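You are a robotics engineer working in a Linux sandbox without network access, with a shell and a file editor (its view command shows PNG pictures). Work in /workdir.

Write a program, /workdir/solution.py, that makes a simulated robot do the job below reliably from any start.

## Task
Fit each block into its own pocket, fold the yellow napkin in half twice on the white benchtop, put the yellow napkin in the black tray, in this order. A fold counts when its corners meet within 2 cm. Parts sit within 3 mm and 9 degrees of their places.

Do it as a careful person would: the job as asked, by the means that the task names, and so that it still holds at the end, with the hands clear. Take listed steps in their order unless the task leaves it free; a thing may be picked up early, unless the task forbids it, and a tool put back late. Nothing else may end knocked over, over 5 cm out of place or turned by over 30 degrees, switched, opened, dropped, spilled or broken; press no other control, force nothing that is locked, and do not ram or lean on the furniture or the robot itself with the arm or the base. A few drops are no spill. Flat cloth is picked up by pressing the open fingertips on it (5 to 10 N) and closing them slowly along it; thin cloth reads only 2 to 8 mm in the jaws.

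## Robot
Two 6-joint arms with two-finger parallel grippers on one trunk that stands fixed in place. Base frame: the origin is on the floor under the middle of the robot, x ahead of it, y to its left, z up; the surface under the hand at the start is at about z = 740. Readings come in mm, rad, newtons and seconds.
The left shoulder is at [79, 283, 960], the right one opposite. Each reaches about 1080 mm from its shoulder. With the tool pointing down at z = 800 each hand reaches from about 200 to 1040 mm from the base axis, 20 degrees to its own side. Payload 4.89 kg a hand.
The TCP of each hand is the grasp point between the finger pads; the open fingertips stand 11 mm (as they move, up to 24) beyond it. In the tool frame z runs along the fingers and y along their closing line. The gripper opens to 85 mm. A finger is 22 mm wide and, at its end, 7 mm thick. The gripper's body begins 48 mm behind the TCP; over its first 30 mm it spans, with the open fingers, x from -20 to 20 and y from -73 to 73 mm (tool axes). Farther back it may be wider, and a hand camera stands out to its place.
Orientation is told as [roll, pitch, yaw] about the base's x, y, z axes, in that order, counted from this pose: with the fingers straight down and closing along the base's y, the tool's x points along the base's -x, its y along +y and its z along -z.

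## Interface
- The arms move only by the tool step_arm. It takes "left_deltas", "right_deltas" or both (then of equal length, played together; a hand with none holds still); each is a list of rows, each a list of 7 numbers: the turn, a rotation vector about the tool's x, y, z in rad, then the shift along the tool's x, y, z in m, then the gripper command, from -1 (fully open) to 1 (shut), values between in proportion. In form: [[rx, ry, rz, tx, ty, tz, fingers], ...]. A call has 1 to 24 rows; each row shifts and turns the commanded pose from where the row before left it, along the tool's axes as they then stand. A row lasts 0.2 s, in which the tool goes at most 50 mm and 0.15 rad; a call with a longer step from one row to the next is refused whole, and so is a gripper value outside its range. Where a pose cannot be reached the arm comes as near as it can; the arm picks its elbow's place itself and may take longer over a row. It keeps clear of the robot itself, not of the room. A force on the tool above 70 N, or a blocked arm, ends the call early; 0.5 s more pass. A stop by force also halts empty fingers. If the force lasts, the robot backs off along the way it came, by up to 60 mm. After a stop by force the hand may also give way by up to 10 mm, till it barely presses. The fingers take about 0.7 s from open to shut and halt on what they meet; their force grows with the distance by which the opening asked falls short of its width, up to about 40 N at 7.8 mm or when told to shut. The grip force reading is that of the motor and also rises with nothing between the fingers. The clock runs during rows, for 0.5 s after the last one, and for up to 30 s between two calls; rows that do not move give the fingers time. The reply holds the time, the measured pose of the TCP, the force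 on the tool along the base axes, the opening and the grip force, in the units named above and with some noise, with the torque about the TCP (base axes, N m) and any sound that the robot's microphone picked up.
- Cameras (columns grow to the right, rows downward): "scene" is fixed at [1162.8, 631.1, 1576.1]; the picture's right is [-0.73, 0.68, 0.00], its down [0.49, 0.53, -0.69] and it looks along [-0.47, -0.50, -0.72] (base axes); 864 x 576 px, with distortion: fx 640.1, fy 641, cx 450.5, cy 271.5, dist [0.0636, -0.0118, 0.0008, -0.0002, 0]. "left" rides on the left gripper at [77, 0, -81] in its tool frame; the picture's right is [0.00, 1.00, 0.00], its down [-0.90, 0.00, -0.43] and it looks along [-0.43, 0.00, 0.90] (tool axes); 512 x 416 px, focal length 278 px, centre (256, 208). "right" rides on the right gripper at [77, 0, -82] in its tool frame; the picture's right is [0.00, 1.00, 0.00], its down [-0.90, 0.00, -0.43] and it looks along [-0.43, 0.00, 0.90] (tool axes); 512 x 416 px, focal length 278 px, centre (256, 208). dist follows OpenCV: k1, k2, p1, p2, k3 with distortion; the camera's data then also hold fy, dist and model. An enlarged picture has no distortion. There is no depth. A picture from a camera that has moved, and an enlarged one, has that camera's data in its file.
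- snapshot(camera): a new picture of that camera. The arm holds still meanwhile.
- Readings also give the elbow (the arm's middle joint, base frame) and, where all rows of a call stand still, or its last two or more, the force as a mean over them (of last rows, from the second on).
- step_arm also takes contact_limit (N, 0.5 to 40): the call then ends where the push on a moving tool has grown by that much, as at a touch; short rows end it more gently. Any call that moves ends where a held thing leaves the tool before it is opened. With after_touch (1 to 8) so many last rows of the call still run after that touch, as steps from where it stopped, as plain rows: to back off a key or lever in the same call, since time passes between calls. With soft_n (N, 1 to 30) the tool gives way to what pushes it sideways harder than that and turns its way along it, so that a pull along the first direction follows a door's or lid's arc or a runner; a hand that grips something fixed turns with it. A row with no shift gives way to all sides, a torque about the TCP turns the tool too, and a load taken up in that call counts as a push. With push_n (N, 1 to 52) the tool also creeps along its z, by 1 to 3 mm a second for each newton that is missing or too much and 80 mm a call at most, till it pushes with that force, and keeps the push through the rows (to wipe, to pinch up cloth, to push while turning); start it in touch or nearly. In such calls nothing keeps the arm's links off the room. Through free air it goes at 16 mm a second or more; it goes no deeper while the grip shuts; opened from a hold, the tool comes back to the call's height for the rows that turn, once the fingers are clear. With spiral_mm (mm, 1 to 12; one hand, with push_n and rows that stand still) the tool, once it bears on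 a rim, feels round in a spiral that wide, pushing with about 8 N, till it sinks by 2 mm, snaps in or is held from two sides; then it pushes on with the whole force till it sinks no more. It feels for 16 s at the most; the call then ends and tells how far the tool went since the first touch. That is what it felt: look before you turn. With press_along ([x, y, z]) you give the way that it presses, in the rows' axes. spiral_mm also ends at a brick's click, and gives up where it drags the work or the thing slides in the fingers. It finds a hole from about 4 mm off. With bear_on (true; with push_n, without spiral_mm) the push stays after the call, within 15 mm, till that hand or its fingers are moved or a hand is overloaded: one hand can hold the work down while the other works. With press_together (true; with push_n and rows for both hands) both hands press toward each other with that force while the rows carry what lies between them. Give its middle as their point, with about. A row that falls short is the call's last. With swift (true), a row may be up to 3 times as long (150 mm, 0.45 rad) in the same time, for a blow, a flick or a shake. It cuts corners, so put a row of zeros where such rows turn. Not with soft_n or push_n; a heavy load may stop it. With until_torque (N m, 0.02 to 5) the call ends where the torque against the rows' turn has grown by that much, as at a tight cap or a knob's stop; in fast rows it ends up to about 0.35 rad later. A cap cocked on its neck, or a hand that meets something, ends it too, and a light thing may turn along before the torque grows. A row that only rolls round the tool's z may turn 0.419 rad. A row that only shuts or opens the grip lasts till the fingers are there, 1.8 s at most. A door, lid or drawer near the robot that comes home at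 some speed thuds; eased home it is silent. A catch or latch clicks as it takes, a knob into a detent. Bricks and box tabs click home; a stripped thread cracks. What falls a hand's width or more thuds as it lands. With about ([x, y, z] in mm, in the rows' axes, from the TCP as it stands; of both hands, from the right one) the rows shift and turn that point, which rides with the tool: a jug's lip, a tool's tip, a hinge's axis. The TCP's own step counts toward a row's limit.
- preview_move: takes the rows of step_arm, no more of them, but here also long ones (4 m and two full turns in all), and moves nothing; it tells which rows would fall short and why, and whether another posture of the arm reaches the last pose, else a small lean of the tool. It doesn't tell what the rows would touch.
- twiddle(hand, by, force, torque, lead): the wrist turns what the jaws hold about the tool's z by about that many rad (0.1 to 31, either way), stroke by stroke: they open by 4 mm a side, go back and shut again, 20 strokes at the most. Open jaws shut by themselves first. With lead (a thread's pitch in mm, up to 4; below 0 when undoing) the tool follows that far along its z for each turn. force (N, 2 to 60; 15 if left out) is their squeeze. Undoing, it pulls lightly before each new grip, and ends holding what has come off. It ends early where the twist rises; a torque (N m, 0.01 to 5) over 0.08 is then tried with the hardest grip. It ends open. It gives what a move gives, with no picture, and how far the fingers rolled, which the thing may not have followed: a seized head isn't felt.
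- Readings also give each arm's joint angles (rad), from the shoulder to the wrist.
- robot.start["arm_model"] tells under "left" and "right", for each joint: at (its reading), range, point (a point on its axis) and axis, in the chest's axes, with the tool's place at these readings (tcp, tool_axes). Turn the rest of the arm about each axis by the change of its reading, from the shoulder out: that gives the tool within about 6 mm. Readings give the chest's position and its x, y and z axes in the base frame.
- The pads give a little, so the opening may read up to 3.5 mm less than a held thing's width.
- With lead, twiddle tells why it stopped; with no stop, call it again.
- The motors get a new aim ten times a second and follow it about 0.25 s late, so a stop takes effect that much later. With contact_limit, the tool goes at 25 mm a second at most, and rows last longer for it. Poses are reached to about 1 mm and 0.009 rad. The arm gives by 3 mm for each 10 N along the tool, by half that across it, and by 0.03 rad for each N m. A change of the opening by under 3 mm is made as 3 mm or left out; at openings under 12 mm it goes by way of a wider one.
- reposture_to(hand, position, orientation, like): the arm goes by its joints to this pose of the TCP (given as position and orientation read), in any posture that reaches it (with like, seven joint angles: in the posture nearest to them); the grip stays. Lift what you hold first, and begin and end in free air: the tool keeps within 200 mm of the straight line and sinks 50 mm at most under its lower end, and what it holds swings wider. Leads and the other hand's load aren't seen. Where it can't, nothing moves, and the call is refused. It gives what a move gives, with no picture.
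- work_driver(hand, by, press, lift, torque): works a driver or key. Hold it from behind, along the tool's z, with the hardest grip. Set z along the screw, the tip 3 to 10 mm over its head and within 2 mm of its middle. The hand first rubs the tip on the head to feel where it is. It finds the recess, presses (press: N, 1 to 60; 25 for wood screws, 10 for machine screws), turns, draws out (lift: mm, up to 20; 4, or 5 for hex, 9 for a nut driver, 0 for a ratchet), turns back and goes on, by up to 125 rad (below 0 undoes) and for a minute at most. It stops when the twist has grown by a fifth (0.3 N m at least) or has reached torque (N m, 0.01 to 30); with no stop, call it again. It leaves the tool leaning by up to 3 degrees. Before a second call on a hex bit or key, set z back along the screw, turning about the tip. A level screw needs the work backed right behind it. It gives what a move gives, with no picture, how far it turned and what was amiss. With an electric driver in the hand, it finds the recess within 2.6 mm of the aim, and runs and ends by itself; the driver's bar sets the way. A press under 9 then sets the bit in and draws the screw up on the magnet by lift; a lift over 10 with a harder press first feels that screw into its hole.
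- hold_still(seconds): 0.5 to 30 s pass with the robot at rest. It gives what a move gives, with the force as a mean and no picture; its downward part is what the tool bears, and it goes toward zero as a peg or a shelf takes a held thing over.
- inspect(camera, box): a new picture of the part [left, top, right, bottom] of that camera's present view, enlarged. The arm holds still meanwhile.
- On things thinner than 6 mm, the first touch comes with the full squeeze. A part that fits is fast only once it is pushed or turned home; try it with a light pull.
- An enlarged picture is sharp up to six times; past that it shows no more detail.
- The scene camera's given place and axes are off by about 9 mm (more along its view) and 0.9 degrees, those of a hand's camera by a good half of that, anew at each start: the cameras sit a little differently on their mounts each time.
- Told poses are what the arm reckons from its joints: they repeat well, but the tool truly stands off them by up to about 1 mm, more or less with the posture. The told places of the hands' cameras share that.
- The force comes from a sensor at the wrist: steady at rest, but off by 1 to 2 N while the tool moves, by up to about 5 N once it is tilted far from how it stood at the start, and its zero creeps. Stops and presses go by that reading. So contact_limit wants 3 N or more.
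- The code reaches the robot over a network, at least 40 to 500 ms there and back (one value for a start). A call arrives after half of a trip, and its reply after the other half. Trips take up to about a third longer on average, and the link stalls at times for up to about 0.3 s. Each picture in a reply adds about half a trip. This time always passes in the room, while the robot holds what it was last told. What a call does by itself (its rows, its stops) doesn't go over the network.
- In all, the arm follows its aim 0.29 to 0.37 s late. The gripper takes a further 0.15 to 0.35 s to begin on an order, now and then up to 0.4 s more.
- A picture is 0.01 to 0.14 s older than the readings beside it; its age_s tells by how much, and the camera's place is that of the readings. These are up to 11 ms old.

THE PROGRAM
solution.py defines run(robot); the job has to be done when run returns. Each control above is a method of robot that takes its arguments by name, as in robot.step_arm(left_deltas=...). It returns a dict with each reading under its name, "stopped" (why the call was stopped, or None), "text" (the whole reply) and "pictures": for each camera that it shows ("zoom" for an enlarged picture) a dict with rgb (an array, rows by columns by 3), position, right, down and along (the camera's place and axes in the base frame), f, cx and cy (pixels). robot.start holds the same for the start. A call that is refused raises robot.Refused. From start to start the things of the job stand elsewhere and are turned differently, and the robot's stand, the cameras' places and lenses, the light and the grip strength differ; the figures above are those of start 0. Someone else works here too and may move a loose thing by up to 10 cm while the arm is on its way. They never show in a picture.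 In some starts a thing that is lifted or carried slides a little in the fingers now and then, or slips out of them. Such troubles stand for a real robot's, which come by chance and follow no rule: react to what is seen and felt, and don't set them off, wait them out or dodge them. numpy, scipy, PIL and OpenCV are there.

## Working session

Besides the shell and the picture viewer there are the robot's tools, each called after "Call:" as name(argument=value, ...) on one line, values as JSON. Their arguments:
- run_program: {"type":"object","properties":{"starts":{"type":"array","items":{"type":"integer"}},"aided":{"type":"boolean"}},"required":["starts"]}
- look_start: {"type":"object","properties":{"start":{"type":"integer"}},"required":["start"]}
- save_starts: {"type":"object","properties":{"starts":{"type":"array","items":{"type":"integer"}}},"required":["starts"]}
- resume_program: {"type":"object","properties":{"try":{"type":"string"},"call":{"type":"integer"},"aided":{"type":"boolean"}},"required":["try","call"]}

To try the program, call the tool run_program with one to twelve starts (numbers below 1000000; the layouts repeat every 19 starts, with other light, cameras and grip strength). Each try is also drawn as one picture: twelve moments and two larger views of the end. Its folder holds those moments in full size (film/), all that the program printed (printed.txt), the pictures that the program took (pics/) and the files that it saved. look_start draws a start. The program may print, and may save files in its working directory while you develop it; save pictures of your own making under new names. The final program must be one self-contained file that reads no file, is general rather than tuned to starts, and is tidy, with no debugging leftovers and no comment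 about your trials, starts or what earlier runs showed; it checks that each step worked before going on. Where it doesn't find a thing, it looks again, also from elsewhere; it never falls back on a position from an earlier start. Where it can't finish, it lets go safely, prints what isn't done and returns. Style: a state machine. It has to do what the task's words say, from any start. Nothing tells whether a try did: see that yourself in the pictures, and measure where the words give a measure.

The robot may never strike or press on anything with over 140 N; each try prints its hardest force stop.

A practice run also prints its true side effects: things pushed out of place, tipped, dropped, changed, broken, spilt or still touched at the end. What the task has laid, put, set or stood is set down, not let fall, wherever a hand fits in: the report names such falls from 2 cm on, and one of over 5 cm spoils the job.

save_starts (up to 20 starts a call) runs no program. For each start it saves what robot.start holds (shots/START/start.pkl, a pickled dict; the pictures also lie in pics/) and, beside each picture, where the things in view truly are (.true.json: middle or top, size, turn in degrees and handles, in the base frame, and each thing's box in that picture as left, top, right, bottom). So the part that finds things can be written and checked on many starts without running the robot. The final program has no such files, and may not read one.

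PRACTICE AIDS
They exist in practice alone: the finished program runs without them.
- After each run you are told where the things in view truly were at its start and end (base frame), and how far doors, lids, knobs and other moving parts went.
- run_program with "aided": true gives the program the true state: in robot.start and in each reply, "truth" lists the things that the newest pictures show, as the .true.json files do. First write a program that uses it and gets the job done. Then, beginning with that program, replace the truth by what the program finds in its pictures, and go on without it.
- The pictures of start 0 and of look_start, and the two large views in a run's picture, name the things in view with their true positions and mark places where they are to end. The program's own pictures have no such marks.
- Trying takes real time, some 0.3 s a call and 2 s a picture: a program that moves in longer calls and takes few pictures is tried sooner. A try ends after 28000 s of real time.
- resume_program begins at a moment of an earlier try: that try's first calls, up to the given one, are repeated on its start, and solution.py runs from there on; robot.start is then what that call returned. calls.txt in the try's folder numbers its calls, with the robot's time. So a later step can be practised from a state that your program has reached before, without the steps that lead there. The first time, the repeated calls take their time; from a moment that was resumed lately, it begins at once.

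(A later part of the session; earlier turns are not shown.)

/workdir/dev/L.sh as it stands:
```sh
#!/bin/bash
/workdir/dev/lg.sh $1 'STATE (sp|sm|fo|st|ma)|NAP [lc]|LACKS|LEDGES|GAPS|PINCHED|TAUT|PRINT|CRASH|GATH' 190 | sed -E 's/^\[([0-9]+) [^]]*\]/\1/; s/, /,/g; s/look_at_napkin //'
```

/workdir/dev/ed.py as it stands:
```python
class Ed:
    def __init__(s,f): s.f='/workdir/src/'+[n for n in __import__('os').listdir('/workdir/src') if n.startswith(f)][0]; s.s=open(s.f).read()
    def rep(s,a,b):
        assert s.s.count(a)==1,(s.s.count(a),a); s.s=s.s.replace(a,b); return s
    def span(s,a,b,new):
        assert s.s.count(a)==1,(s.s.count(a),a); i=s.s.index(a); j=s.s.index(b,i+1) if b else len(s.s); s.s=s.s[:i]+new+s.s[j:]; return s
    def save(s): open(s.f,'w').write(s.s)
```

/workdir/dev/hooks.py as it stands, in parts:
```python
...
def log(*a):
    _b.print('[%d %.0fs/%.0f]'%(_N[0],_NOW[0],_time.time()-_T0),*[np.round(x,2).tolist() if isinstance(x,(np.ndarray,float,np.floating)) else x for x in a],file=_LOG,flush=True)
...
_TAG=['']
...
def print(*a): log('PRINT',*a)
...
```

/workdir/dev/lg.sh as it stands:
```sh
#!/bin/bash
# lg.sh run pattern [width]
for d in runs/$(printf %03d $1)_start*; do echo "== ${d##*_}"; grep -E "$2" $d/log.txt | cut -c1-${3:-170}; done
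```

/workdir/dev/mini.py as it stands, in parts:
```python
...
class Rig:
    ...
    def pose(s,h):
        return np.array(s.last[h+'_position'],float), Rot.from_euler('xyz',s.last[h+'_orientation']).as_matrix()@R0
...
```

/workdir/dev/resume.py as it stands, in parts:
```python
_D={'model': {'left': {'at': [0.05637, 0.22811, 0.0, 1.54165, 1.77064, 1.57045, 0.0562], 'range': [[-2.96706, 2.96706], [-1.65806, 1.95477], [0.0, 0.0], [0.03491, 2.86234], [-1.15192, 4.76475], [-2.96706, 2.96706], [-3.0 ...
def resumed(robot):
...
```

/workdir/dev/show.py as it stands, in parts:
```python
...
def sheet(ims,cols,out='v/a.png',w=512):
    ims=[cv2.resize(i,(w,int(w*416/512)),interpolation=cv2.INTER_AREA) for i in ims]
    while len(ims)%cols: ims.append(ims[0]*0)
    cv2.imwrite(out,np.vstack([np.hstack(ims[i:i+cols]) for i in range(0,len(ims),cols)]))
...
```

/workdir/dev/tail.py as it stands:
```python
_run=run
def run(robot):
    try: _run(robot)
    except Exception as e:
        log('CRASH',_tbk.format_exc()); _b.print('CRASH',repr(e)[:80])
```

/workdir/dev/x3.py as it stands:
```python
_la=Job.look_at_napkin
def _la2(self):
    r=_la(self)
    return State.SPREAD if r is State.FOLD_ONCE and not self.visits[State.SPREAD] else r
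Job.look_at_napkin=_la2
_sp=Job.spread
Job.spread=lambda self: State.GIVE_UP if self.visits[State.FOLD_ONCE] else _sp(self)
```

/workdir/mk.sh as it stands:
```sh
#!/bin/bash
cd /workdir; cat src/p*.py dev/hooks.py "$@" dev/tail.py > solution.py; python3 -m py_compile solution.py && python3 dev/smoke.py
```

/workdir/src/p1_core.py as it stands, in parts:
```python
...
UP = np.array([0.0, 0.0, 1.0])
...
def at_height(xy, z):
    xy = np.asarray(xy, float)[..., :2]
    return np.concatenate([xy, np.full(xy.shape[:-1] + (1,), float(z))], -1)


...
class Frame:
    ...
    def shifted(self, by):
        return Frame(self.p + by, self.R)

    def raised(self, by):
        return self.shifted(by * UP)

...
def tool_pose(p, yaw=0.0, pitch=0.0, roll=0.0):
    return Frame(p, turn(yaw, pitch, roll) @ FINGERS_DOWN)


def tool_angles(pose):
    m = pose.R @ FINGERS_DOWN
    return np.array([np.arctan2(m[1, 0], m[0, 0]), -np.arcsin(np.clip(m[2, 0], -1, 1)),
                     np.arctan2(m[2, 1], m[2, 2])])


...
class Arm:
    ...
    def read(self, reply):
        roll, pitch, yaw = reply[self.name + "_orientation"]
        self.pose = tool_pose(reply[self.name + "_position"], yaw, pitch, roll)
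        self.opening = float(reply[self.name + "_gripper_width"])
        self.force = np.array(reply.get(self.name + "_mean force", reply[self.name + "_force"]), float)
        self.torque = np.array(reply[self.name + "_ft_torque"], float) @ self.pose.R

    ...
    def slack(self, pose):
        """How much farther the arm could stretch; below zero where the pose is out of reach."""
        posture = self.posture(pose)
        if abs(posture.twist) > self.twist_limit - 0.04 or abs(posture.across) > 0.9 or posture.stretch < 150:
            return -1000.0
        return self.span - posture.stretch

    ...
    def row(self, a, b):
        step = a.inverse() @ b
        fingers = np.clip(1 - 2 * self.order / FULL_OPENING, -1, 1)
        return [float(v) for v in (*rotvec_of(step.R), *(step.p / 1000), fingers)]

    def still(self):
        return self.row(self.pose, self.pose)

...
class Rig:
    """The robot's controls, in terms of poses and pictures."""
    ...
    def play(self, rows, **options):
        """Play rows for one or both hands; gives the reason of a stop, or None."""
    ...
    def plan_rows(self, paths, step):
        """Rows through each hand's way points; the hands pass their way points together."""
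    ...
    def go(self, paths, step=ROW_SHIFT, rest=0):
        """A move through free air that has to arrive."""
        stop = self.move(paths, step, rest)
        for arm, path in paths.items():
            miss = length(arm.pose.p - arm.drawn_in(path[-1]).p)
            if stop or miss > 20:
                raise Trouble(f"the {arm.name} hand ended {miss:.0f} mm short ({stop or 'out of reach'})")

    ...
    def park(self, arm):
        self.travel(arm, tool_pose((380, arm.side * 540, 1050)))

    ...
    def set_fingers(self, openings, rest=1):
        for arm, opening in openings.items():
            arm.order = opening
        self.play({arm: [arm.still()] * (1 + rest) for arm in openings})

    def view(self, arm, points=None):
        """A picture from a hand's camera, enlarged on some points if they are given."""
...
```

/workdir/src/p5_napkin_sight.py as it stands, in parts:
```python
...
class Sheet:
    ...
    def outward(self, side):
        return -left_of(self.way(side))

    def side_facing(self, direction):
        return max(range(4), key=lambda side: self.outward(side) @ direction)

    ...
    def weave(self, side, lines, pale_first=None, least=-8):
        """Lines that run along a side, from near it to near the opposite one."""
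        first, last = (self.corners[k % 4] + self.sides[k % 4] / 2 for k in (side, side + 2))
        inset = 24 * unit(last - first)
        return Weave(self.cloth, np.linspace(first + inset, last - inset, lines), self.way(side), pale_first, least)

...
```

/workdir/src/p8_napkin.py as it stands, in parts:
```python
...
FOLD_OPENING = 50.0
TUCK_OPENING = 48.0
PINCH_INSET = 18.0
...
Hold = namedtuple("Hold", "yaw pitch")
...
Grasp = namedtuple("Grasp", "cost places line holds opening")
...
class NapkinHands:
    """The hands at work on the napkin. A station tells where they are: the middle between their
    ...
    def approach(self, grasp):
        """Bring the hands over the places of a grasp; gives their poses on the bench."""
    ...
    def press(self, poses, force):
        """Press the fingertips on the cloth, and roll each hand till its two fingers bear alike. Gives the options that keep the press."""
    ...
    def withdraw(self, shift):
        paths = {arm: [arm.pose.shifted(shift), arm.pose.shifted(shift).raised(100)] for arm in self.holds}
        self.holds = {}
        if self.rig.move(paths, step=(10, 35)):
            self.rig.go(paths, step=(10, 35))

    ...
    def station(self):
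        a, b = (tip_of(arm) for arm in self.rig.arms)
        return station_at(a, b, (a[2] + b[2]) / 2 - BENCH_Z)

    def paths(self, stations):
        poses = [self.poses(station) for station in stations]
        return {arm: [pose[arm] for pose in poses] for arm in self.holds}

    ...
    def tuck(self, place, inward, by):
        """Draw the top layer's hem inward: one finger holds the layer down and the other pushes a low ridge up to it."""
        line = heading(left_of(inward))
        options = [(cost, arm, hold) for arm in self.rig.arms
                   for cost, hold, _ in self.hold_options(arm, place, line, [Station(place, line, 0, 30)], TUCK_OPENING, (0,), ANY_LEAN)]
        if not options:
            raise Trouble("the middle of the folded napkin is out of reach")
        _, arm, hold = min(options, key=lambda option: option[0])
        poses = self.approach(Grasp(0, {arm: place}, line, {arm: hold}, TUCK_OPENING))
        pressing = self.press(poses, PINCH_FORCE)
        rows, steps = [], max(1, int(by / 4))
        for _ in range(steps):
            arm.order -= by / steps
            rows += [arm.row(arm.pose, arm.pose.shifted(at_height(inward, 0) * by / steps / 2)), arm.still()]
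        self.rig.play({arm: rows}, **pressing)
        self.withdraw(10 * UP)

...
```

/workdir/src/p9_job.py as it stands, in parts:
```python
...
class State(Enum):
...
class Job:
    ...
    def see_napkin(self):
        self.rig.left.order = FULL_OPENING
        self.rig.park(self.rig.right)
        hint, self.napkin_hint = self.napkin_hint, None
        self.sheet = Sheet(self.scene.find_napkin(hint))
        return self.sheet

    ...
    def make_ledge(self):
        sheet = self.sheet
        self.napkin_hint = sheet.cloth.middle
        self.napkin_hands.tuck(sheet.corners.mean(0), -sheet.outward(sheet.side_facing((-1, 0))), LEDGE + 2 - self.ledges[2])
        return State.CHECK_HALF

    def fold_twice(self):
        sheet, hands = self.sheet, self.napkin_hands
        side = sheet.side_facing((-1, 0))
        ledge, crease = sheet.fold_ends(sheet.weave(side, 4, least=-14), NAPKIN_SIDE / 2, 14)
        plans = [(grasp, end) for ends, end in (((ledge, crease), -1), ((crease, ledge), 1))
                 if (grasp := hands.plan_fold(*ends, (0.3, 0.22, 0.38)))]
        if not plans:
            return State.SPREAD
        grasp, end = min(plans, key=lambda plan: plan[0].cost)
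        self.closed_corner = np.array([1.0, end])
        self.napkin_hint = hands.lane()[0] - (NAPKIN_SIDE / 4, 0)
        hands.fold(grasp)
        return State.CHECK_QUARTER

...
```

```bash
cd /workdir && dev/lg.sh 32 PREVIEW 900; dev/L.sh 32; python3 dev/pv.py 4 480 32_15
```

```text
== start15
[0 0s/3] PREVIEW 0.22 {'stopped': None, 'text': 'every row is in reach', 'every row is in reach': '', 'truth': [{'name': 'block board', 'centre': [955.0, 77.0, 750.0], 'size': [168.0, 168.0, 20.0], 'yaw': 40.0, 'tilt': 0, 'foot_top_z': [740.0, 760.0]}, {'name': 'square block', 'centre': [877.0, 84.0, 768.0], 'size': [28.0, 28.0, 42.0], 'yaw': 129.0, 'tilt': 0, 'foot_top_z': [747.0, 789.0]}, {'name': 'round block', 'centre': [919.0, 119.0, 768.0], 'size': [33.0, 33.0, 42.0], 'yaw': -95.0, 'tilt': 0, 'foot_top_z': [747.0, 789.0]}, {'name': 'hexagonal block', 'centre': [962.0, 155.0, 768.0], 'size': [36.0, 31.0, 42.0], 'yaw': -21.0, 'tilt': 0, 'foot_top_z': [747.0, 789.0]}, {'name': 'triangular block', 'centre': [910.0, 37.0, 768.0], 'size': [36.0, 32.0, 42.0], 'yaw': 160.0, 'tilt': 0, 'foot_top_z': [747.0, 789.0]}, {'name': 'oblong block', 'centre': [955.0, 77.0, 768.0], 'size': [38.0, 18.
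[0 0s/3] PREVIEW 0.25 {'stopped': None, 'text': 'left hand would fall short: row 3 (row 3: the arm would meet the other arm; short by 30.0 mm and 0.035 rad; another posture of the arm reaches the last pose)', 'left hand would fall short': 'row 3 (row 3: the arm would meet the other arm; short by 30.0 mm and 0.035 rad; another posture of the arm reaches the last pose)', 'truth': [{'name': 'block board', 'centre': [955.0, 77.0, 750.0], 'size': [168.0, 168.0, 20.0], 'yaw': 40.0, 'tilt': 0, 'foot_top_z': [740.0, 760.0]}, {'name': 'square block', 'centre': [877.0, 84.0, 768.0], 'size': [28.0, 28.0, 42.0], 'yaw': 129.0, 'tilt': 0, 'foot_top_z': [747.0, 789.0]}, {'name': 'round block', 'centre': [919.0, 119.0, 768.0], 'size': [33.0, 33.0, 42.0], 'yaw': -95.0, 'tilt': 0, 'foot_top_z': [747.0, 789.0]}, {'name': 'hexagonal block', 'centre': [962.0, 155.0, 768.0], 'size': [36.0, 31.0, 42.0], 'yaw':
[0 0s/4] PREVIEW 0.27 {'stopped': None, 'text': 'left hand would fall short: row 2 (row 2: joint 3 at its end (1 is at the shoulder); short by 369.0 mm and 0.0 rad; no clear posture reaches the last pose from here)', 'left hand would fall short': 'row 2 (row 2: joint 3 at its end (1 is at the shoulder); short by 369.0 mm and 0.0 rad; no clear posture reaches the last pose from here)', 'truth': [{'name': 'block board', 'centre': [955.0, 77.0, 750.0], 'size': [168.0, 168.0, 20.0], 'yaw': 40.0, 'tilt': 0, 'foot_top_z': [740.0, 760.0]}, {'name': 'square block', 'centre': [877.0, 84.0, 768.0], 'size': [28.0, 28.0, 42.0], 'yaw': 129.0, 'tilt': 0, 'foot_top_z': [747.0, 789.0]}, {'name': 'round block', 'centre': [919.0, 119.0, 768.0], 'size': [33.0, 33.0, 42.0], 'yaw': -95.0, 'tilt': 0, 'foot_top_z': [747.0, 789.0]}, {'name': 'hexagonal block', 'centre': [962.0, 155.0, 768.0], 'size': [36.0, 31.
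== start15
5 NAP [[915,-20,744],[596,-30,759],[598,-357,756],[917,-350,741]] open 0.97 top 759.0
5 LACKS [[0,0,1,2,3],[14,6,3,6,15],[1,0,1,1,1],[4,3,2,3,5]] [False,False,False,True]
5 STATE make_room 
14 NAP [[915,-20,744],[596,-30,759],[598,-357,756],[917,-350,741]] open 0.97 top 759.0
14 LACKS [[0,0,1,2,3],[13,5,3,6,15],[1,0,1,1,2],[3,2,3,2,5]] [False,False,False,True]
14 STATE spread 
28 PINCHED [0.4,0.7]
29 PRINT SPREAD: the left hand ended 213 mm short (stopped in row 2 (left hand): the force on the tool passed its limit at 70 N (the readings are from after the stop); the commande
37 NAP [[924,-21,744],[618,-22,759],[614,-353,756],[923,-349,741]] open 0.94 top 759.0
37 LACKS [[2,2,0,1,2],[13,6,4,7,15],[0,-1,0,1,1],[4,4,3,2,5]] [False,False,False,True]
37 STATE fold_once 
47 PINCHED [2.2,2.2]
62 NAP check_half [[608,-48,741],[610,-52,756],[618,-387,753],[611,-379,747]] open 0.5 top 757.0
62 LEDGES False [[-2,1,0,-1,-2],[171,173,176,173,170]] along [[-4,-6,-4,0],[1,1,1,3]]
62 GAPS check_half [15,339,331,335,327,12] MAX 339
63 STATE make_ledge 
79 NAP check_half [[606,-50,741],[608,-56,754],[617,-385,753],[611,-377,748]] open 0.5 top 756.0
79 LEDGES False [[-1,3,2,0,-2],[172,175,178,174,172]] along [[-6,-6,-4,0],[4,3,2,2]]
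79 GAPS check_half [14,335,327,329,321,11] MAX 335
80 STATE make_ledge 
94 NAP check_half [[606,-52,741],[608,-57,754],[617,-384,753],[611,-376,748]] open 0.49 top 756.0
94 LEDGES False [[-1,3,3,0,-2],[172,176,179,175,171]] along [[-6,-5,-3,1],[4,2,1,2]]
94 GAPS check_half [14,332,324,327,319,11] MAX 332
95 STATE make_ledge 
109 NAP check_half [[606,-52,741],[608,-58,755],[617,-383,753],[611,-375,748]] open 0.49 top 756.0
109 LEDGES False [[-1,4,3,0,-2],[172,176,179,175,172]] along [[-6,-6,-3,1],[3,3,1,2]]
109 GAPS check_half [15,331,323,325,317,11] MAX 331
110 STATE make_ledge 
124 NAP check_half [[606,-53,741],[608,-59,754],[618,-383,754],[612,-375,749]] open 0.49 top 756.0
124 LEDGES False [[-1,4,2,1,-1],[173,177,179,175,172]] along [[-6,-6,-2,0],[3,2,2,1]]
124 GAPS check_half [14,330,322,324,316,11] MAX 330
125 PRINT GIVE_UP 9
```

View /workdir/v/a.png

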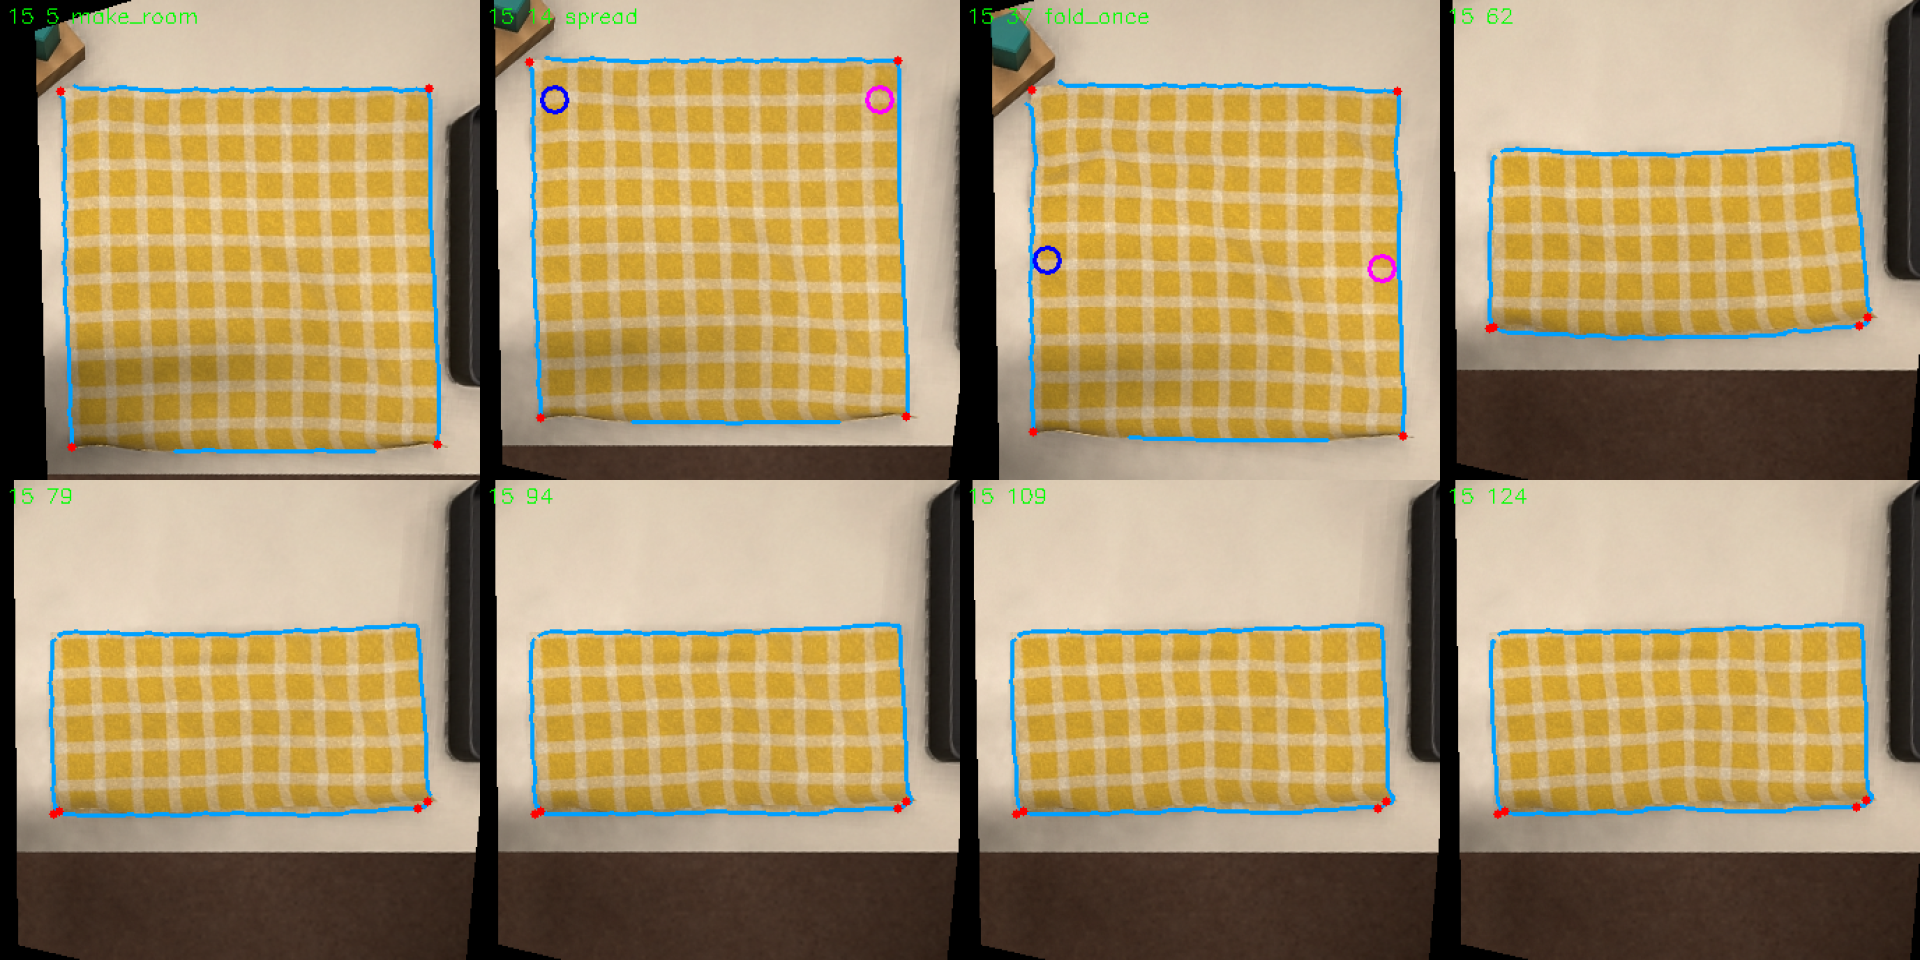

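```bash
cd /workdir && cat > dev/c.sh <<'E'
#!/bin/bash
# c.sh RUN_START from to [width]
r=${1%_*}; s=${1#*_}; awk -F'[][ ]' -v a=$2 -v b=$3 '$2>=a && $2<=b' /workdir/runs/$(printf %03d $r)_start$s/log.txt | grep -v ' pic \|NAP\|CLOTH\|LACKS' | sed -E "s/, /,/g; s/'press_along': \[[^]]*\]//; s/step_arm//; s/the force on the tool changed.*/touch/; s/^\[([0-9]+) [^]]*\] */\1 /; s/'push_n': /push/; s/'contact_limit': /lim/" | cut -c1-${4:-230}
E
chmod +x dev/c.sh; dev/c.sh 32_15 14 30; dev/c.sh 32_15 37 47; dev/c.sh 32_15 63 74
```

```text
14 STATE spread 
14 PINCH line 0.00 cost 0.79 ('l',[881.0,-42.0],[0.4,-0.2],'corner at 40') ('r',[881.0,-333.0],[3.14,-0.0],'corner at 40')
15 15  l p[879.1,-37.5,833.4] a[-1.171,-0.199,0.0] f[-1.0,0.8,0.8] t-0.10 w38.1 r p[881.0,-332.1,831.8] a[1.574,-0.002,0.004] f[-0.4,-0.4,-0.6] t0.05 w38.1
16 4  l p[878.8,-37.5,797.7] a[-1.173,-0.199,0.002] f[-0.8,0.3,0.4] t-0.11 w37.7 r p[880.5,-333.2,795.7] a[1.573,-0.002,0.002] f[-0.1,-0.7,0.0] t0.06 w38.1
17 9 {lim4} l p[878.8,-37.9,765.6] a[-1.173,-0.197,0.004] f[-0.9,0.8,2.3] t-0.08 w38.1 stopped in row 9 (left hand): touch
18 3 {push7.0,} l p[879.3,-37.8,765.6] a[-1.171,-0.199,-0.002] f[-1.9,1.2,4.7] t-0.20 w38.1
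19 3 {push7.0,} l p[879.1,-37.9,765.3] a[-1.171,-0.199,0.007] f[-1.5,1.7,7.2] t-0.22 w38.1
20 3 {push7.0,} l p[879.0,-38.0,765.2] a[-1.171,-0.199,0.014] f[-1.6,1.6,6.7] t-0.23 w38.1
21 3 {push7.0,} l p[878.9,-38.0,765.1] a[-1.173,-0.199,0.019] f[-2.2,1.2,6.3] t-0.29 w38.1
22 3 {push7.0,} l p[878.8,-38.2,764.9] a[-1.169,-0.203,0.028] f[-1.2,1.4,7.1] t-0.08 w38.1
23 6 {push7.0,} l p[879.0,-38.4,766.4] a[-1.171,-0.206,0.03] f[-1.1,0.8,7.0] t-0.03 w1.5
24 9 {lim4} r p[881.6,-333.7,764.7] a[1.573,-0.002,0.002] f[-0.4,-0.1,1.4] t0.03 w38.1 stopped in row 9 (right hand): touch
25 3 {push7.0,} r p[881.7,-333.6,764.5] a[1.573,-0.002,0.0] f[-1.3,-0.3,5.9] t-0.07 w38.1
26 3 {push7.0,} r p[881.7,-333.6,764.5] a[1.573,-0.002,0.0] f[-1.7,-0.3,7.6] t-0.06 w38.1
27 3 {push7.0,} r p[882.5,-333.4,764.4] a[1.572,0.004,0.005] f[-1.2,-0.2,6.8] t0.04 w38.5
28 6 {push7.0,} r p[881.6,-333.6,765.8] a[1.573,0.002,0.001] f[-0.7,-0.1,7.2] t0.03 w0.7
28 PINCHED [0.4,0.7]
29 12  l p[879.2,-38.5,767.1] a[-1.169,-0.204,0.035] f[-1.1,0.8,1.1] t-0.11 w0.4 r p[881.7,-333.2,765.9] a[1.573,0.002,0.003] f[-0.2,0.0,0.4] t-0.00 w0.4 stops so far: 1,the hardest at 70 N stopped in row 2 (left hand): the force 
29 PRINT SPREAD: the left hand ended 213 mm short (stopped in row 2 (left hand): the force on the tool passed its limit at 70 N (the readings are from after the stop); the commanded pose is now the measured one)
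30 2  l p[879.2,-38.3,767.1] a[-1.168,-0.204,0.033] f[-1.0,0.8,0.9] t-0.09 w38.5 r p[882.0,-333.0,766.0] a[1.573,0.002,0.003] f[-0.0,-0.3,0.1] t-0.00 w38.5 stops so far: 1,the hardest at 70 N
37 STATE fold_once 
37 PINCH line -0.02 cost 0.58 ('l',[771.0,-35.0],[0.0,-0.38],'corner at 153') ('r',[764.0,-335.0],[3.14,-0.0],'corner at 151')
38 14  l p[771.3,-28.5,832.4] a[-1.597,-0.379,-0.002] f[-1.0,0.6,1.4] t-0.12 w50.3 r p[764.1,-336.6,828.4] a[1.545,0.003,0.007] f[-0.3,-0.6,-0.1] t0.06 w50.3 stops so far: 1,the hardest at 70 N
39 4  l p[771.6,-28.3,797.3] a[-1.597,-0.379,0.0] f[-1.0,0.8,0.6] t-0.15 w50.3 r p[763.9,-335.0,794.2] a[1.545,-0.002,-0.004] f[0.1,-0.4,-0.1] t-0.00 w50.3 stops so far: 1,the hardest at 70 N
40 9 {lim4} l p[772.1,-28.1,764.3] a[-1.597,-0.379,0.002] f[-1.3,1.1,2.4] t-0.15 w50.3 stops so far: 1,the hardest at 70 N stopped in row 9 (left hand): touch
41 3 {push10.0,} l p[772.4,-28.3,763.8] a[-1.601,-0.38,0.009] f[-1.2,0.6,6.5] t-0.34 w50.7 stops so far: 1,the hardest at 70 N
42 3 {push10.0,} l p[772.3,-28.3,763.7] a[-1.597,-0.386,0.012] f[-2.6,0.2,10.5] t-0.19 w51.1 stops so far: 1,the hardest at 70 N
43 8 {push10.0,} l p[772.6,-27.9,767.3] a[-1.597,-0.382,0.012] f[-0.4,1.4,10.4] t-0.15 w2.2 stops so far: 1,the hardest at 70 N
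44 9 {lim4} r p[763.9,-335.0,762.6] a[1.545,-0.002,-0.002] f[-0.2,-0.2,2.0] t0.01 w50.3 stops so far: 1,the hardest at 70 N stopped in row 9 (right hand): touch
45 3 {push10.0,} r p[764.2,-335.0,762.3] a[1.545,-0.0,-0.002] f[-1.4,-0.1,8.0] t-0.16 w51.1 stops so far: 1,the hardest at 70 N
46 3 {push10.0,} r p[765.0,-335.3,762.8] a[1.544,0.002,0.0] f[-0.5,-0.1,8.7] t0.16 w49.6 stops so far: 1,the hardest at 70 N
47 8 {push10.0,} r p[765.2,-335.1,765.7] a[1.544,-0.0,0.0] f[-0.6,0.1,10.5] t0.04 w2.2 stops so far: 1,the hardest at 70 N
47 PINCHED [2.2,2.2]
63 STATE make_ledge 
64 24  l p[686.2,-215.6,864.6] a[1.581,-0.0,-0.005] f[-0.5,-0.1,0.2] t0.09 w48.5 stops so far: 1,the hardest at 70 N
65 2  l p[685.8,-215.5,829.8] a[1.579,0.002,-0.005] f[-0.1,0.6,0.2] t0.04 w48.5 stops so far: 1,the hardest at 70 N
66 4  l p[684.0,-215.1,794.6] a[1.574,0.002,0.004] f[-0.2,0.1,-0.0] t0.03 w48.5 stops so far: 1,the hardest at 70 N
67 9 {lim4} l p[684.1,-215.0,762.7] a[1.574,-0.002,-0.002] f[-0.1,0.7,1.8] t0.05 w48.5 stops so far: 1,the hardest at 70 N stopped in row 9 (left hand): touch
68 3 {push7.0,} l p[684.4,-215.2,762.5] a[1.574,-0.0,-0.002] f[-0.8,1.1,5.1] t-0.05 w48.5 stops so far: 1,the hardest at 70 N
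69 3 {push7.0,} l p[684.4,-215.2,762.5] a[1.574,-0.0,-0.002] f[-1.1,1.7,7.0] t-0.08 w48.8 stops so far: 1,the hardest at 70 N
70 3 {push7.0,} l p[685.3,-216.0,762.6] a[1.574,-0.002,0.002] f[-1.1,1.6,5.9] t0.04 w48.5 stops so far: 1,the hardest at 70 N
71 4 {push7.0,} l p[690.1,-216.1,764.1] a[1.574,0.004,0.002] f[-0.9,-0.8,7.7] t0.07 w37.7 stops so far: 1,the hardest at 70 N
72 4  l p[689.7,-215.5,867.7] a[1.574,-0.003,0.005] f[0.1,0.2,-0.8] t0.02 w37.4 stops so far: 1,the hardest at 70 N
72 STATE check_half 
73 4  r p[380.2,-540.5,1050.2] a[0.004,0.003,0.0] f[-0.1,-0.4,-0.1] t-0.04 w22.6 stops so far: 1,the hardest at 70 N
74 24  l p[639.9,-183.5,1135.6] a[-1.572,-0.09,0.121] f[-0.3,1.3,0.2] t-0.06 w85.1 stops so far: 1,the hardest at 70 N
```

```bash
cd /workdir && grep -n "^\[29 " runs/032_start15/log.txt | cut -c150-700; sed -n 296,312p runs/032_start15/calls.txt | cut -c1-400; ls runs/032_start15
```

```text
02, 0.003] f[-0.2, 0.0, 0.4] t-0.00 w0.4 stops so far: 1, the hardest at 70 N stopped in row 2 (left hand): the force on the tool passed its limit at 70 N (the readings are from after the stop); the commanded pose is now the measured one
dings are from after the stop); the commanded pose is now the measured one)
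296 534.5 s step_arm
297 542.2 s step_arm
298 544.7 s step_arm
299 546.0 s step_arm
300 547.4 s step_arm
301 548.8 s step_arm
302 556.3 s step_arm
303 557.2 s step_arm
304 559.0 s step_arm
305 560.8 s step_arm
306 564.7 s step_arm
307 568.3 s step_arm
308 568.4 s snapshot
309 570.5 s step_arm
310 570.6 s snapshot
311 570.9 s inspect
312 575.5 s step_arm
calls.txt
film
film.png
k
log.txt
pics
printed.txt
shim.pkl
solution.py
```

```bash
cd /workdir && cat > dev/t2.py <<'E'
exec(open('dev/common.py').read())
class R:
    start=_S0; Refused=Exception
rig=Rig(R); L,Rr=rig.arms
L.pose=tool_pose([879.0,-38.4,766.4],-1.171,-0.206,0.03); L.opening=.4; L.order=0
Rr.pose=tool_pose([881.6,-333.6,765.8],1.573,0.002,0.001); Rr.opening=.7; Rr.order=0
H=NapkinHands(rig,None); H.holds={L:Hold(0.4,-0.2),Rr:Hold(np.pi,0)}
here=H.station(); print(here); here=here._replace(span=here.span-10)
p=H.paths([here._replace(height=20),here._replace(height=215)])
for a in p:
    for q in p[a]: print(a.name,q.p.round(1),tool_angles(q).round(3),a.slack(q))
print(L.slack(L.pose))
rows=rig.plan_rows(p,(10,20))
print(np.round(rows[L][:4],4))
E
python3 dev/t2.py; dev/c.sh 27_15 14 22 | cut -c1-200
```

```text
Station(middle=array([ 881.57455644, -188.14386868]), line=-1.5707856722973268, span=291.0083645509381, height=np.float64(2.359613963759557), tilt=0.0)
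left [879.7 -43.2 785.7] [-1.171 -0.2    0.   ] 20.67526716612656
left [876.4 -42.1 980. ] [-1.2   -0.299  0.116] 25.960899039686524
right [ 881.6 -328.6  784. ] [ 1.571 -0.     0.   ] 98.20449837213516
right [ 881.6 -328.6  979. ] [ 1.571 -0.     0.   ] 55.10078228566101
30.028129814804856
[[ 1.50e-02  3.00e-03 -0.00e+00 -4.30e-03 -3.00e-04 -9.00e-03  1.00e+00]
 [ 1.50e-02  3.00e-03 -1.00e-04 -4.30e-03 -5.00e-04 -9.00e-03  1.00e+00]
 [-1.11e-02 -9.90e-03  2.80e-03 -3.60e-03 -3.00e-04 -1.91e-02  1.00e+00]
 [-1.10e-02 -9.90e-03  2.60e-03 -3.80e-03 -0.00e+00 -1.90e-02  1.00e+00]]
14 STATE spread 
14 PINCH line 0.00 cost 0.79 ('l',[881.0,-42.0],[0.4,-0.2],'corner at 40') ('r',[881.0,-333.0],[3.14,-0.0],'corner at 40')
15 15  l p[880.0,-37.4,833.4] a[-1.169,-0.199,0.002] f[-0.8,1.3,0.5] w38.1 r p[881.1,-334.8,830.5] a[1.567,0.002,0.004] f[-0.2,-0.4,-0.2] w38.1
16 2  l p[879.4,-37.7,798.1] a[-1.169,-0.199,0.002] f[-0.9,0.7,0.5] w38.1 r p[880.2,-332.1,795.5] a[1.574,-0.0,0.0] f[-0.6,-0.7,0.4] w38.1
17 9 {lim4} l p[879.6,-38.7,765.6] a[-1.169,-0.197,0.004] f[-1.3,1.2,1.4] w38.1 stopped in row 9 (left hand): touch
18 7 {push7.0,} l p[879.6,-38.4,766.9] a[-1.171,-0.2,0.002] f[0.1,0.7,6.9] w1.5
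19 9 {lim4} r p[880.9,-332.8,764.7] a[1.574,-0.0,0.0] f[-0.7,-0.5,1.4] w38.1 stopped in row 9 (right hand): touch
20 7 {push7.0,} r p[881.4,-332.7,765.9] a[1.574,-0.0,-0.004] f[-1.2,-0.3,6.9] w1.9
20 PINCHED [1.5,1.9]
21 12  l p[876.2,-42.0,979.0] a[-1.197,-0.298,0.115] f[-1.7,0.8,0.0] w1.5 r p[881.3,-327.8,975.2] a[1.569,0.002,0.002] f[-0.5,-0.3,-0.8] w1.5
22 14  l p[660.8,-73.4,1113.5] a[-1.171,-0.205,0.003] f[-0.9,0.3,0.5] w1.5 r p[663.8,-357.9,1113.7] a[1.569,0.002,0.002] f[-0.3,-0.5,0.2] w1.5
```

```bash
cd /workdir
sed -i "s/'tray': \[770.0, -485.0\]/'tray': [770.0, -521.0]/" dev/resume.py
cat > dev/x8.py <<'E'
def ledges(job):
    _TAG[0]='look'; job.napkin_hint=np.array([690,-215.]); s=job.see_napkin(); k=s.side_facing((-1,0))
    log('LEDGES',np.int32(np.round(s.weave(k+1,9,False,-27).lacks.T*[[-1],[1]])).tolist()); return s
def ttrial(job,at,opening,to,force,sided):
    H=job.napkin_hands; rig=job.rig; arm=rig.right; inward=np.array([1.,0]); rig.park(rig.left)
    poses=H.approach(Grasp(0,{arm:np.array(at,float)},np.pi/2,{arm:Hold(0,0)},opening)); pressing=H.press(poses,force)
    _TAG[0]='a'; rig.view(arm)
    rows=[]; n=int((opening-to)/5)
    for _ in range(n):
        arm.order-=(opening-to)/n; rows+=[arm.row(arm.pose,arm.pose.shifted(at_height(inward,0)*(opening-to)/n/2*sided)),arm.still()]
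    rig.play({arm:rows},**pressing); _TAG[0]='b'; rig.view(arm); log('PINCHED',arm.opening)
    if to<10: rig.set_fingers({arm:16})
    rig.go({arm:[arm.pose.raised(25)]},step=10); _TAG[0]='c'; rig.view(arm); H.withdraw(10*UP)
def run(robot):
    job=resumed(robot); job.tray_shift=-36; ledges(job)
    for v in [((665,-215),50,26,7,1),((665,-310),50,26,4,1),((665,-125),38,0,6,0)]:
        ttrial(job,*v); ledges(job)
E
./mk.sh dev/resume.py dev/x8.py | tail -1
```

```text
smoke ok
```

Call:
resume_program(try="032_start15", call=333, aided=true)

```text
start 15: the program ran to its end; ended at 744 s after 65 calls; force stops 1, the hardest at 70 N; side effects: none; picture: runs/033_start15/film.png
truly, at the start (base frame, mm): block board middle [955.0, 77.0, 750.0], turned 40.0 degrees; square block middle [925.0, 253.0, 761.0], turned 166.0 degrees; round block middle [708.0, 32.0, 761.0], turned -103.0 degrees; hexagonal block middle [652.0, -49.0, 761.0], turned -45.0 degrees; triangular block middle [817.0, 362.0, 761.0], turned 133.0 degrees; oblong block middle [677.0, 112.0, 761.0], turned -30.0 degrees; half-round block middle [810.0, 13.0, 761.0], turned -86.0 degrees; pentagonal block middle [741.0, 303.0, 761.0], turned 18.0 degrees; oval block middle [792.0, 108.0, 761.0], turned -159.0 degrees; trapezoid block middle [647.0, 395.0, 761.0], turned -75.0 degrees; yellow napkin middle [818.0, -199.0, 760.0], its own corners [[808.0, -108.0, 741.0], [742.0, -179.0, 741.0], [819.0, -292.0, 741.0], [905.0, -139.0, 741.0]], 27% lying open; white benchtop top [925.0, -150.0, 740.0], turned -90.0 degrees; kit tray top [770.0, -485.0, 744.0], turned -90.0 degrees; black tray middle [770.0, -485.0, 755.0], turned -90.0 degrees
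truly, at the end (base frame, mm): block board middle [955.0, 77.0, 750.0], turned 40.0 degrees; square block middle [877.0, 84.0, 768.0], turned 129.0 degrees; round block middle [919.0, 119.0, 768.0], turned -95.0 degrees; hexagonal block middle [962.0, 155.0, 768.0], turned -21.0 degrees; triangular block middle [910.0, 37.0, 768.0], turned 160.0 degrees; oblong block middle [955.0, 77.0, 768.0], turned 39.0 degrees; half-round block middle [997.0, 114.0, 768.0], turned 40.0 degrees; pentagonal block middle [948.0, 0.0, 768.0], turned -33.0 degrees; oval block middle [990.0, 34.0, 768.0], turned -141.0 degrees; trapezoid block middle [1034.0, 69.0, 768.0], turned 40.0 degrees; yellow napkin middle [683.0, -211.0, 743.0], its own corners [[607.0, -50.0, 741.0], [605.0, -61.0, 754.0], [616.0, -378.0, 754.0], [611.0, -376.0, 749.0]], 49% lying open; white benchtop top [925.0, -150.0, 740.0], turned -90.0 degrees; kit tray top [770.0, -521.0, 744.0], turned -90.0 degrees
```

```bash
cd /workdir; dev/L.sh 33; python3 dev/sh.py 3 520 33_15 a,b,c x
```

```text
== start15
6 NAP look [[608,-48,741],[610,-52,756],[618,-387,753],[611,-379,747]] open 0.5 top 757.0
6 LEDGES [[-1,-1,1,1,0,-1,-1,-2,-1],[172,172,173,174,175,174,173,172,170]]
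15 PINCHED 24.4
24 NAP look [[605,-52,741],[606,-58,754],[616,-383,754],[611,-377,748]] open 0.49 top 756.0
24 LEDGES [[-1,2,7,7,6,2,0,0,-2],[171,172,176,176,176,174,174,173,172]]
32 PINCHED 23.7
41 NAP look [[605,-52,741],[606,-59,755],[629,-384,746],[627,-380,746]] open 0.48 top 766.0
41 LEDGES [[-5,0,5,5,5,3,1,-1,-3],[172,172,174,176,177,175,174,172,171]]
51 PINCHED 4.1
61 NAP look [[607,-50,741],[605,-61,754],[616,-378,754],[611,-376,749]] open 0.49 top 756.0
61 LEDGES [[-2,0,4,4,4,2,4,4,-3],[172,173,173,174,174,173,172,172,171]]
```

View /workdir/v/a.png

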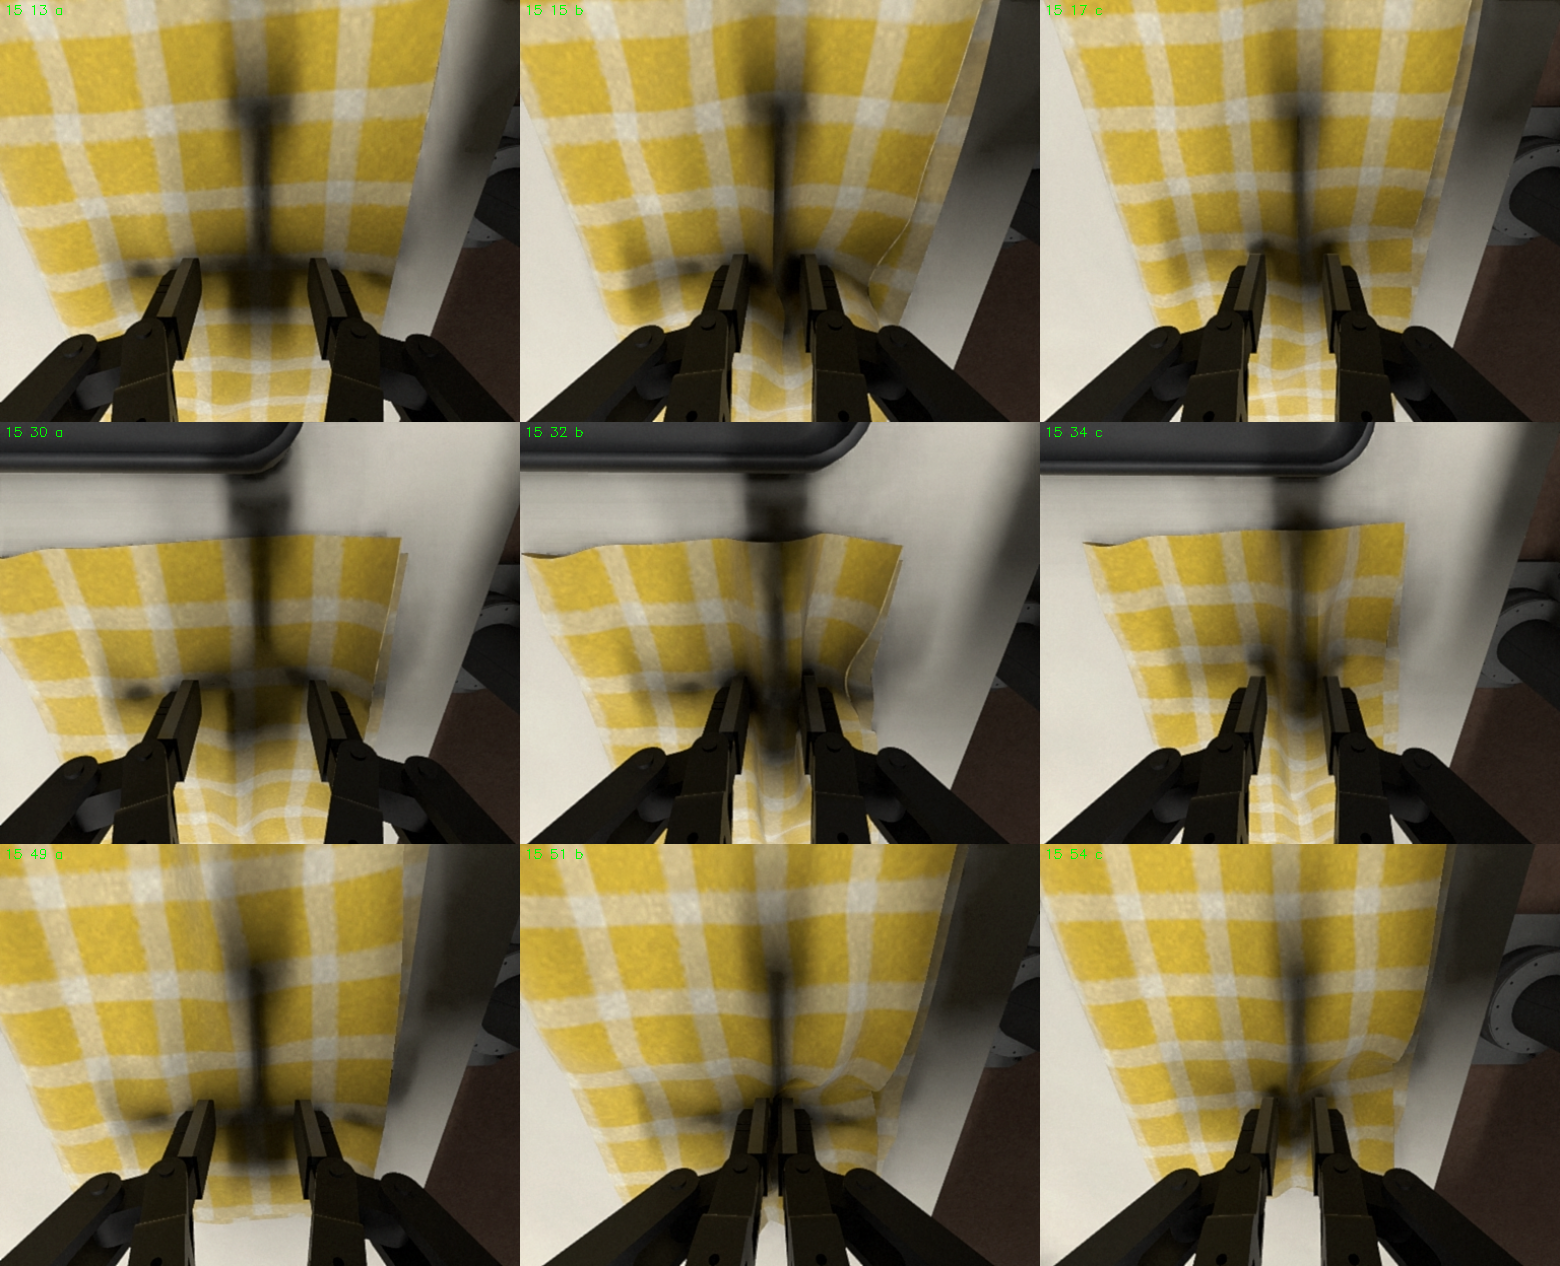

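```bash
cd /workdir
python3 - <<'E'
exec(open('dev/ed.py').read())
e=Ed('p8')
e.rep("TUCK_OPENING = 48.0","TUCK_OPENING = 56.0")
e.rep("steps = [], max(1, int(by / 4))","steps = [], int(by / 5)")
e.save()
e=Ed('p9')
e.span("        sheet = self.sheet\n        self.napkin_hint = sheet.cloth.middle","    def fold_twice",'''        sheet = self.sheet
        inward = -sheet.outward(sheet.side_facing((-1, 0)))
        self.napkin_hint = sheet.cloth.middle
        self.napkin_hands.tuck(sheet.corners.mean(0) - 20 * inward, inward, min(34.0, 30 - self.ledges[2]))
        return State.CHECK_HALF

''')
e.save()
E
cat > dev/x8.py <<'E'
def run(robot):
    job=resumed(robot); job.tray_shift=-36; job.pale_on_top=False; job.visits[State.FOLD_ONCE]=1; job.napkin_hint=np.array([690,-215.]); job.run(State.CHECK_HALF)
E
./mk.sh dev/resume.py dev/x3.py dev/x8.py | tail -1
```

```text
smoke ok
```

Call:
resume_program(try="032_start15", call=333, aided=true)

```text
start 15: the program ran to its end; ended at 701 s after 44 calls; force stops 0; side effects: none; picture: runs/034_start15/film.png
truly, at the start (base frame, mm): block board middle [955.0, 77.0, 750.0], turned 40.0 degrees; square block middle [925.0, 253.0, 761.0], turned 166.0 degrees; round block middle [708.0, 32.0, 761.0], turned -103.0 degrees; hexagonal block middle [652.0, -49.0, 761.0], turned -45.0 degrees; triangular block middle [817.0, 362.0, 761.0], turned 133.0 degrees; oblong block middle [677.0, 112.0, 761.0], turned -30.0 degrees; half-round block middle [810.0, 13.0, 761.0], turned -86.0 degrees; pentagonal block middle [741.0, 303.0, 761.0], turned 18.0 degrees; oval block middle [792.0, 108.0, 761.0], turned -159.0 degrees; trapezoid block middle [647.0, 395.0, 761.0], turned -75.0 degrees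; yellow napkin middle [818.0, -199.0, 760.0], its own corners [[808.0, -108.0, 741.0], [742.0, -179.0, 741.0], [819.0, -292.0, 741.0], [905.0, -139.0, 741.0]], 27% lying open; white benchtop top [925.0, -150.0, 740.0], turned -90.0 degrees; kit tray top [770.0, -485.0, 744.0], turned -90.0 degrees; black tray middle [770.0, -485.0, 755.0], turned -90.0 degrees
truly, at the end (base frame, mm): block board middle [955.0, 77.0, 750.0], turned 40.0 degrees; square block middle [877.0, 84.0, 768.0], turned 129.0 degrees; round block middle [919.0, 119.0, 768.0], turned -95.0 degrees; hexagonal block middle [962.0, 155.0, 768.0], turned -21.0 degrees; triangular block middle [910.0, 37.0, 768.0], turned 160.0 degrees; oblong block middle [955.0, 77.0, 768.0], turned 39.0 degrees; half-round block middle [997.0, 114.0, 768.0], turned 40.0 degrees; pentagonal block middle [948.0, 0.0, 768.0], turned -33.0 degrees; oval block middle [990.0, 34.0, 768.0], turned -141.0 degrees; trapezoid block middle [1034.0, 69.0, 768.0], turned 40.0 degrees; yellow napkin middle [689.0, -214.0, 744.0], its own corners [[605.0, -60.0, 741.0], [605.0, -66.0, 751.0], [611.0, -376.0, 748.0], [610.0, -368.0, 745.0]], 46% lying open; white benchtop top [925.0, -150.0, 740.0], turned -90.0 degrees; kit tray top [770.0, -521.0, 744.0], turned -90.0 degrees
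```

```bash
cd /workdir; dev/L.sh 34; python3 dev/sh.py 4 470 34_15 p_,h_,s_
```

```text
== start15
6 NAP check_half [[608,-48,741],[610,-52,756],[618,-387,753],[611,-379,747]] open 0.5 top 757.0
6 LEDGES False [[-1,2,-1,-1,-1],[171,173,176,173,170]] along [[-5,-6,-4,1],[2,2,1,2]]
6 GAPS check_half [15,339,331,335,327,12] MAX 339
7 STATE make_ledge 
22 NAP check_half [[605,-55,741],[606,-60,753],[613,-382,750],[610,-373,746]] open 0.48 top 759.0
22 LEDGES False [[-2,1,-1,-1,-2],[172,175,175,173,171]] along [[-5,-5,-1,0],[4,5,2,1]]
22 GAPS check_half [13,327,318,322,313,10] MAX 327
23 STATE make_ledge 
39 NAP check_half [[605,-60,741],[605,-66,751],[611,-376,748],[610,-368,745]] open 0.46 top 763.0
39 LEDGES False [[-2,4,4,-3,-3],[172,175,210,174,172]] along [[-5,-4,-1,0],[4,8,2,2]]
39 GAPS check_half [11,316,308,310,302,8] MAX 316
40 PRINT GIVE_UP 9
```

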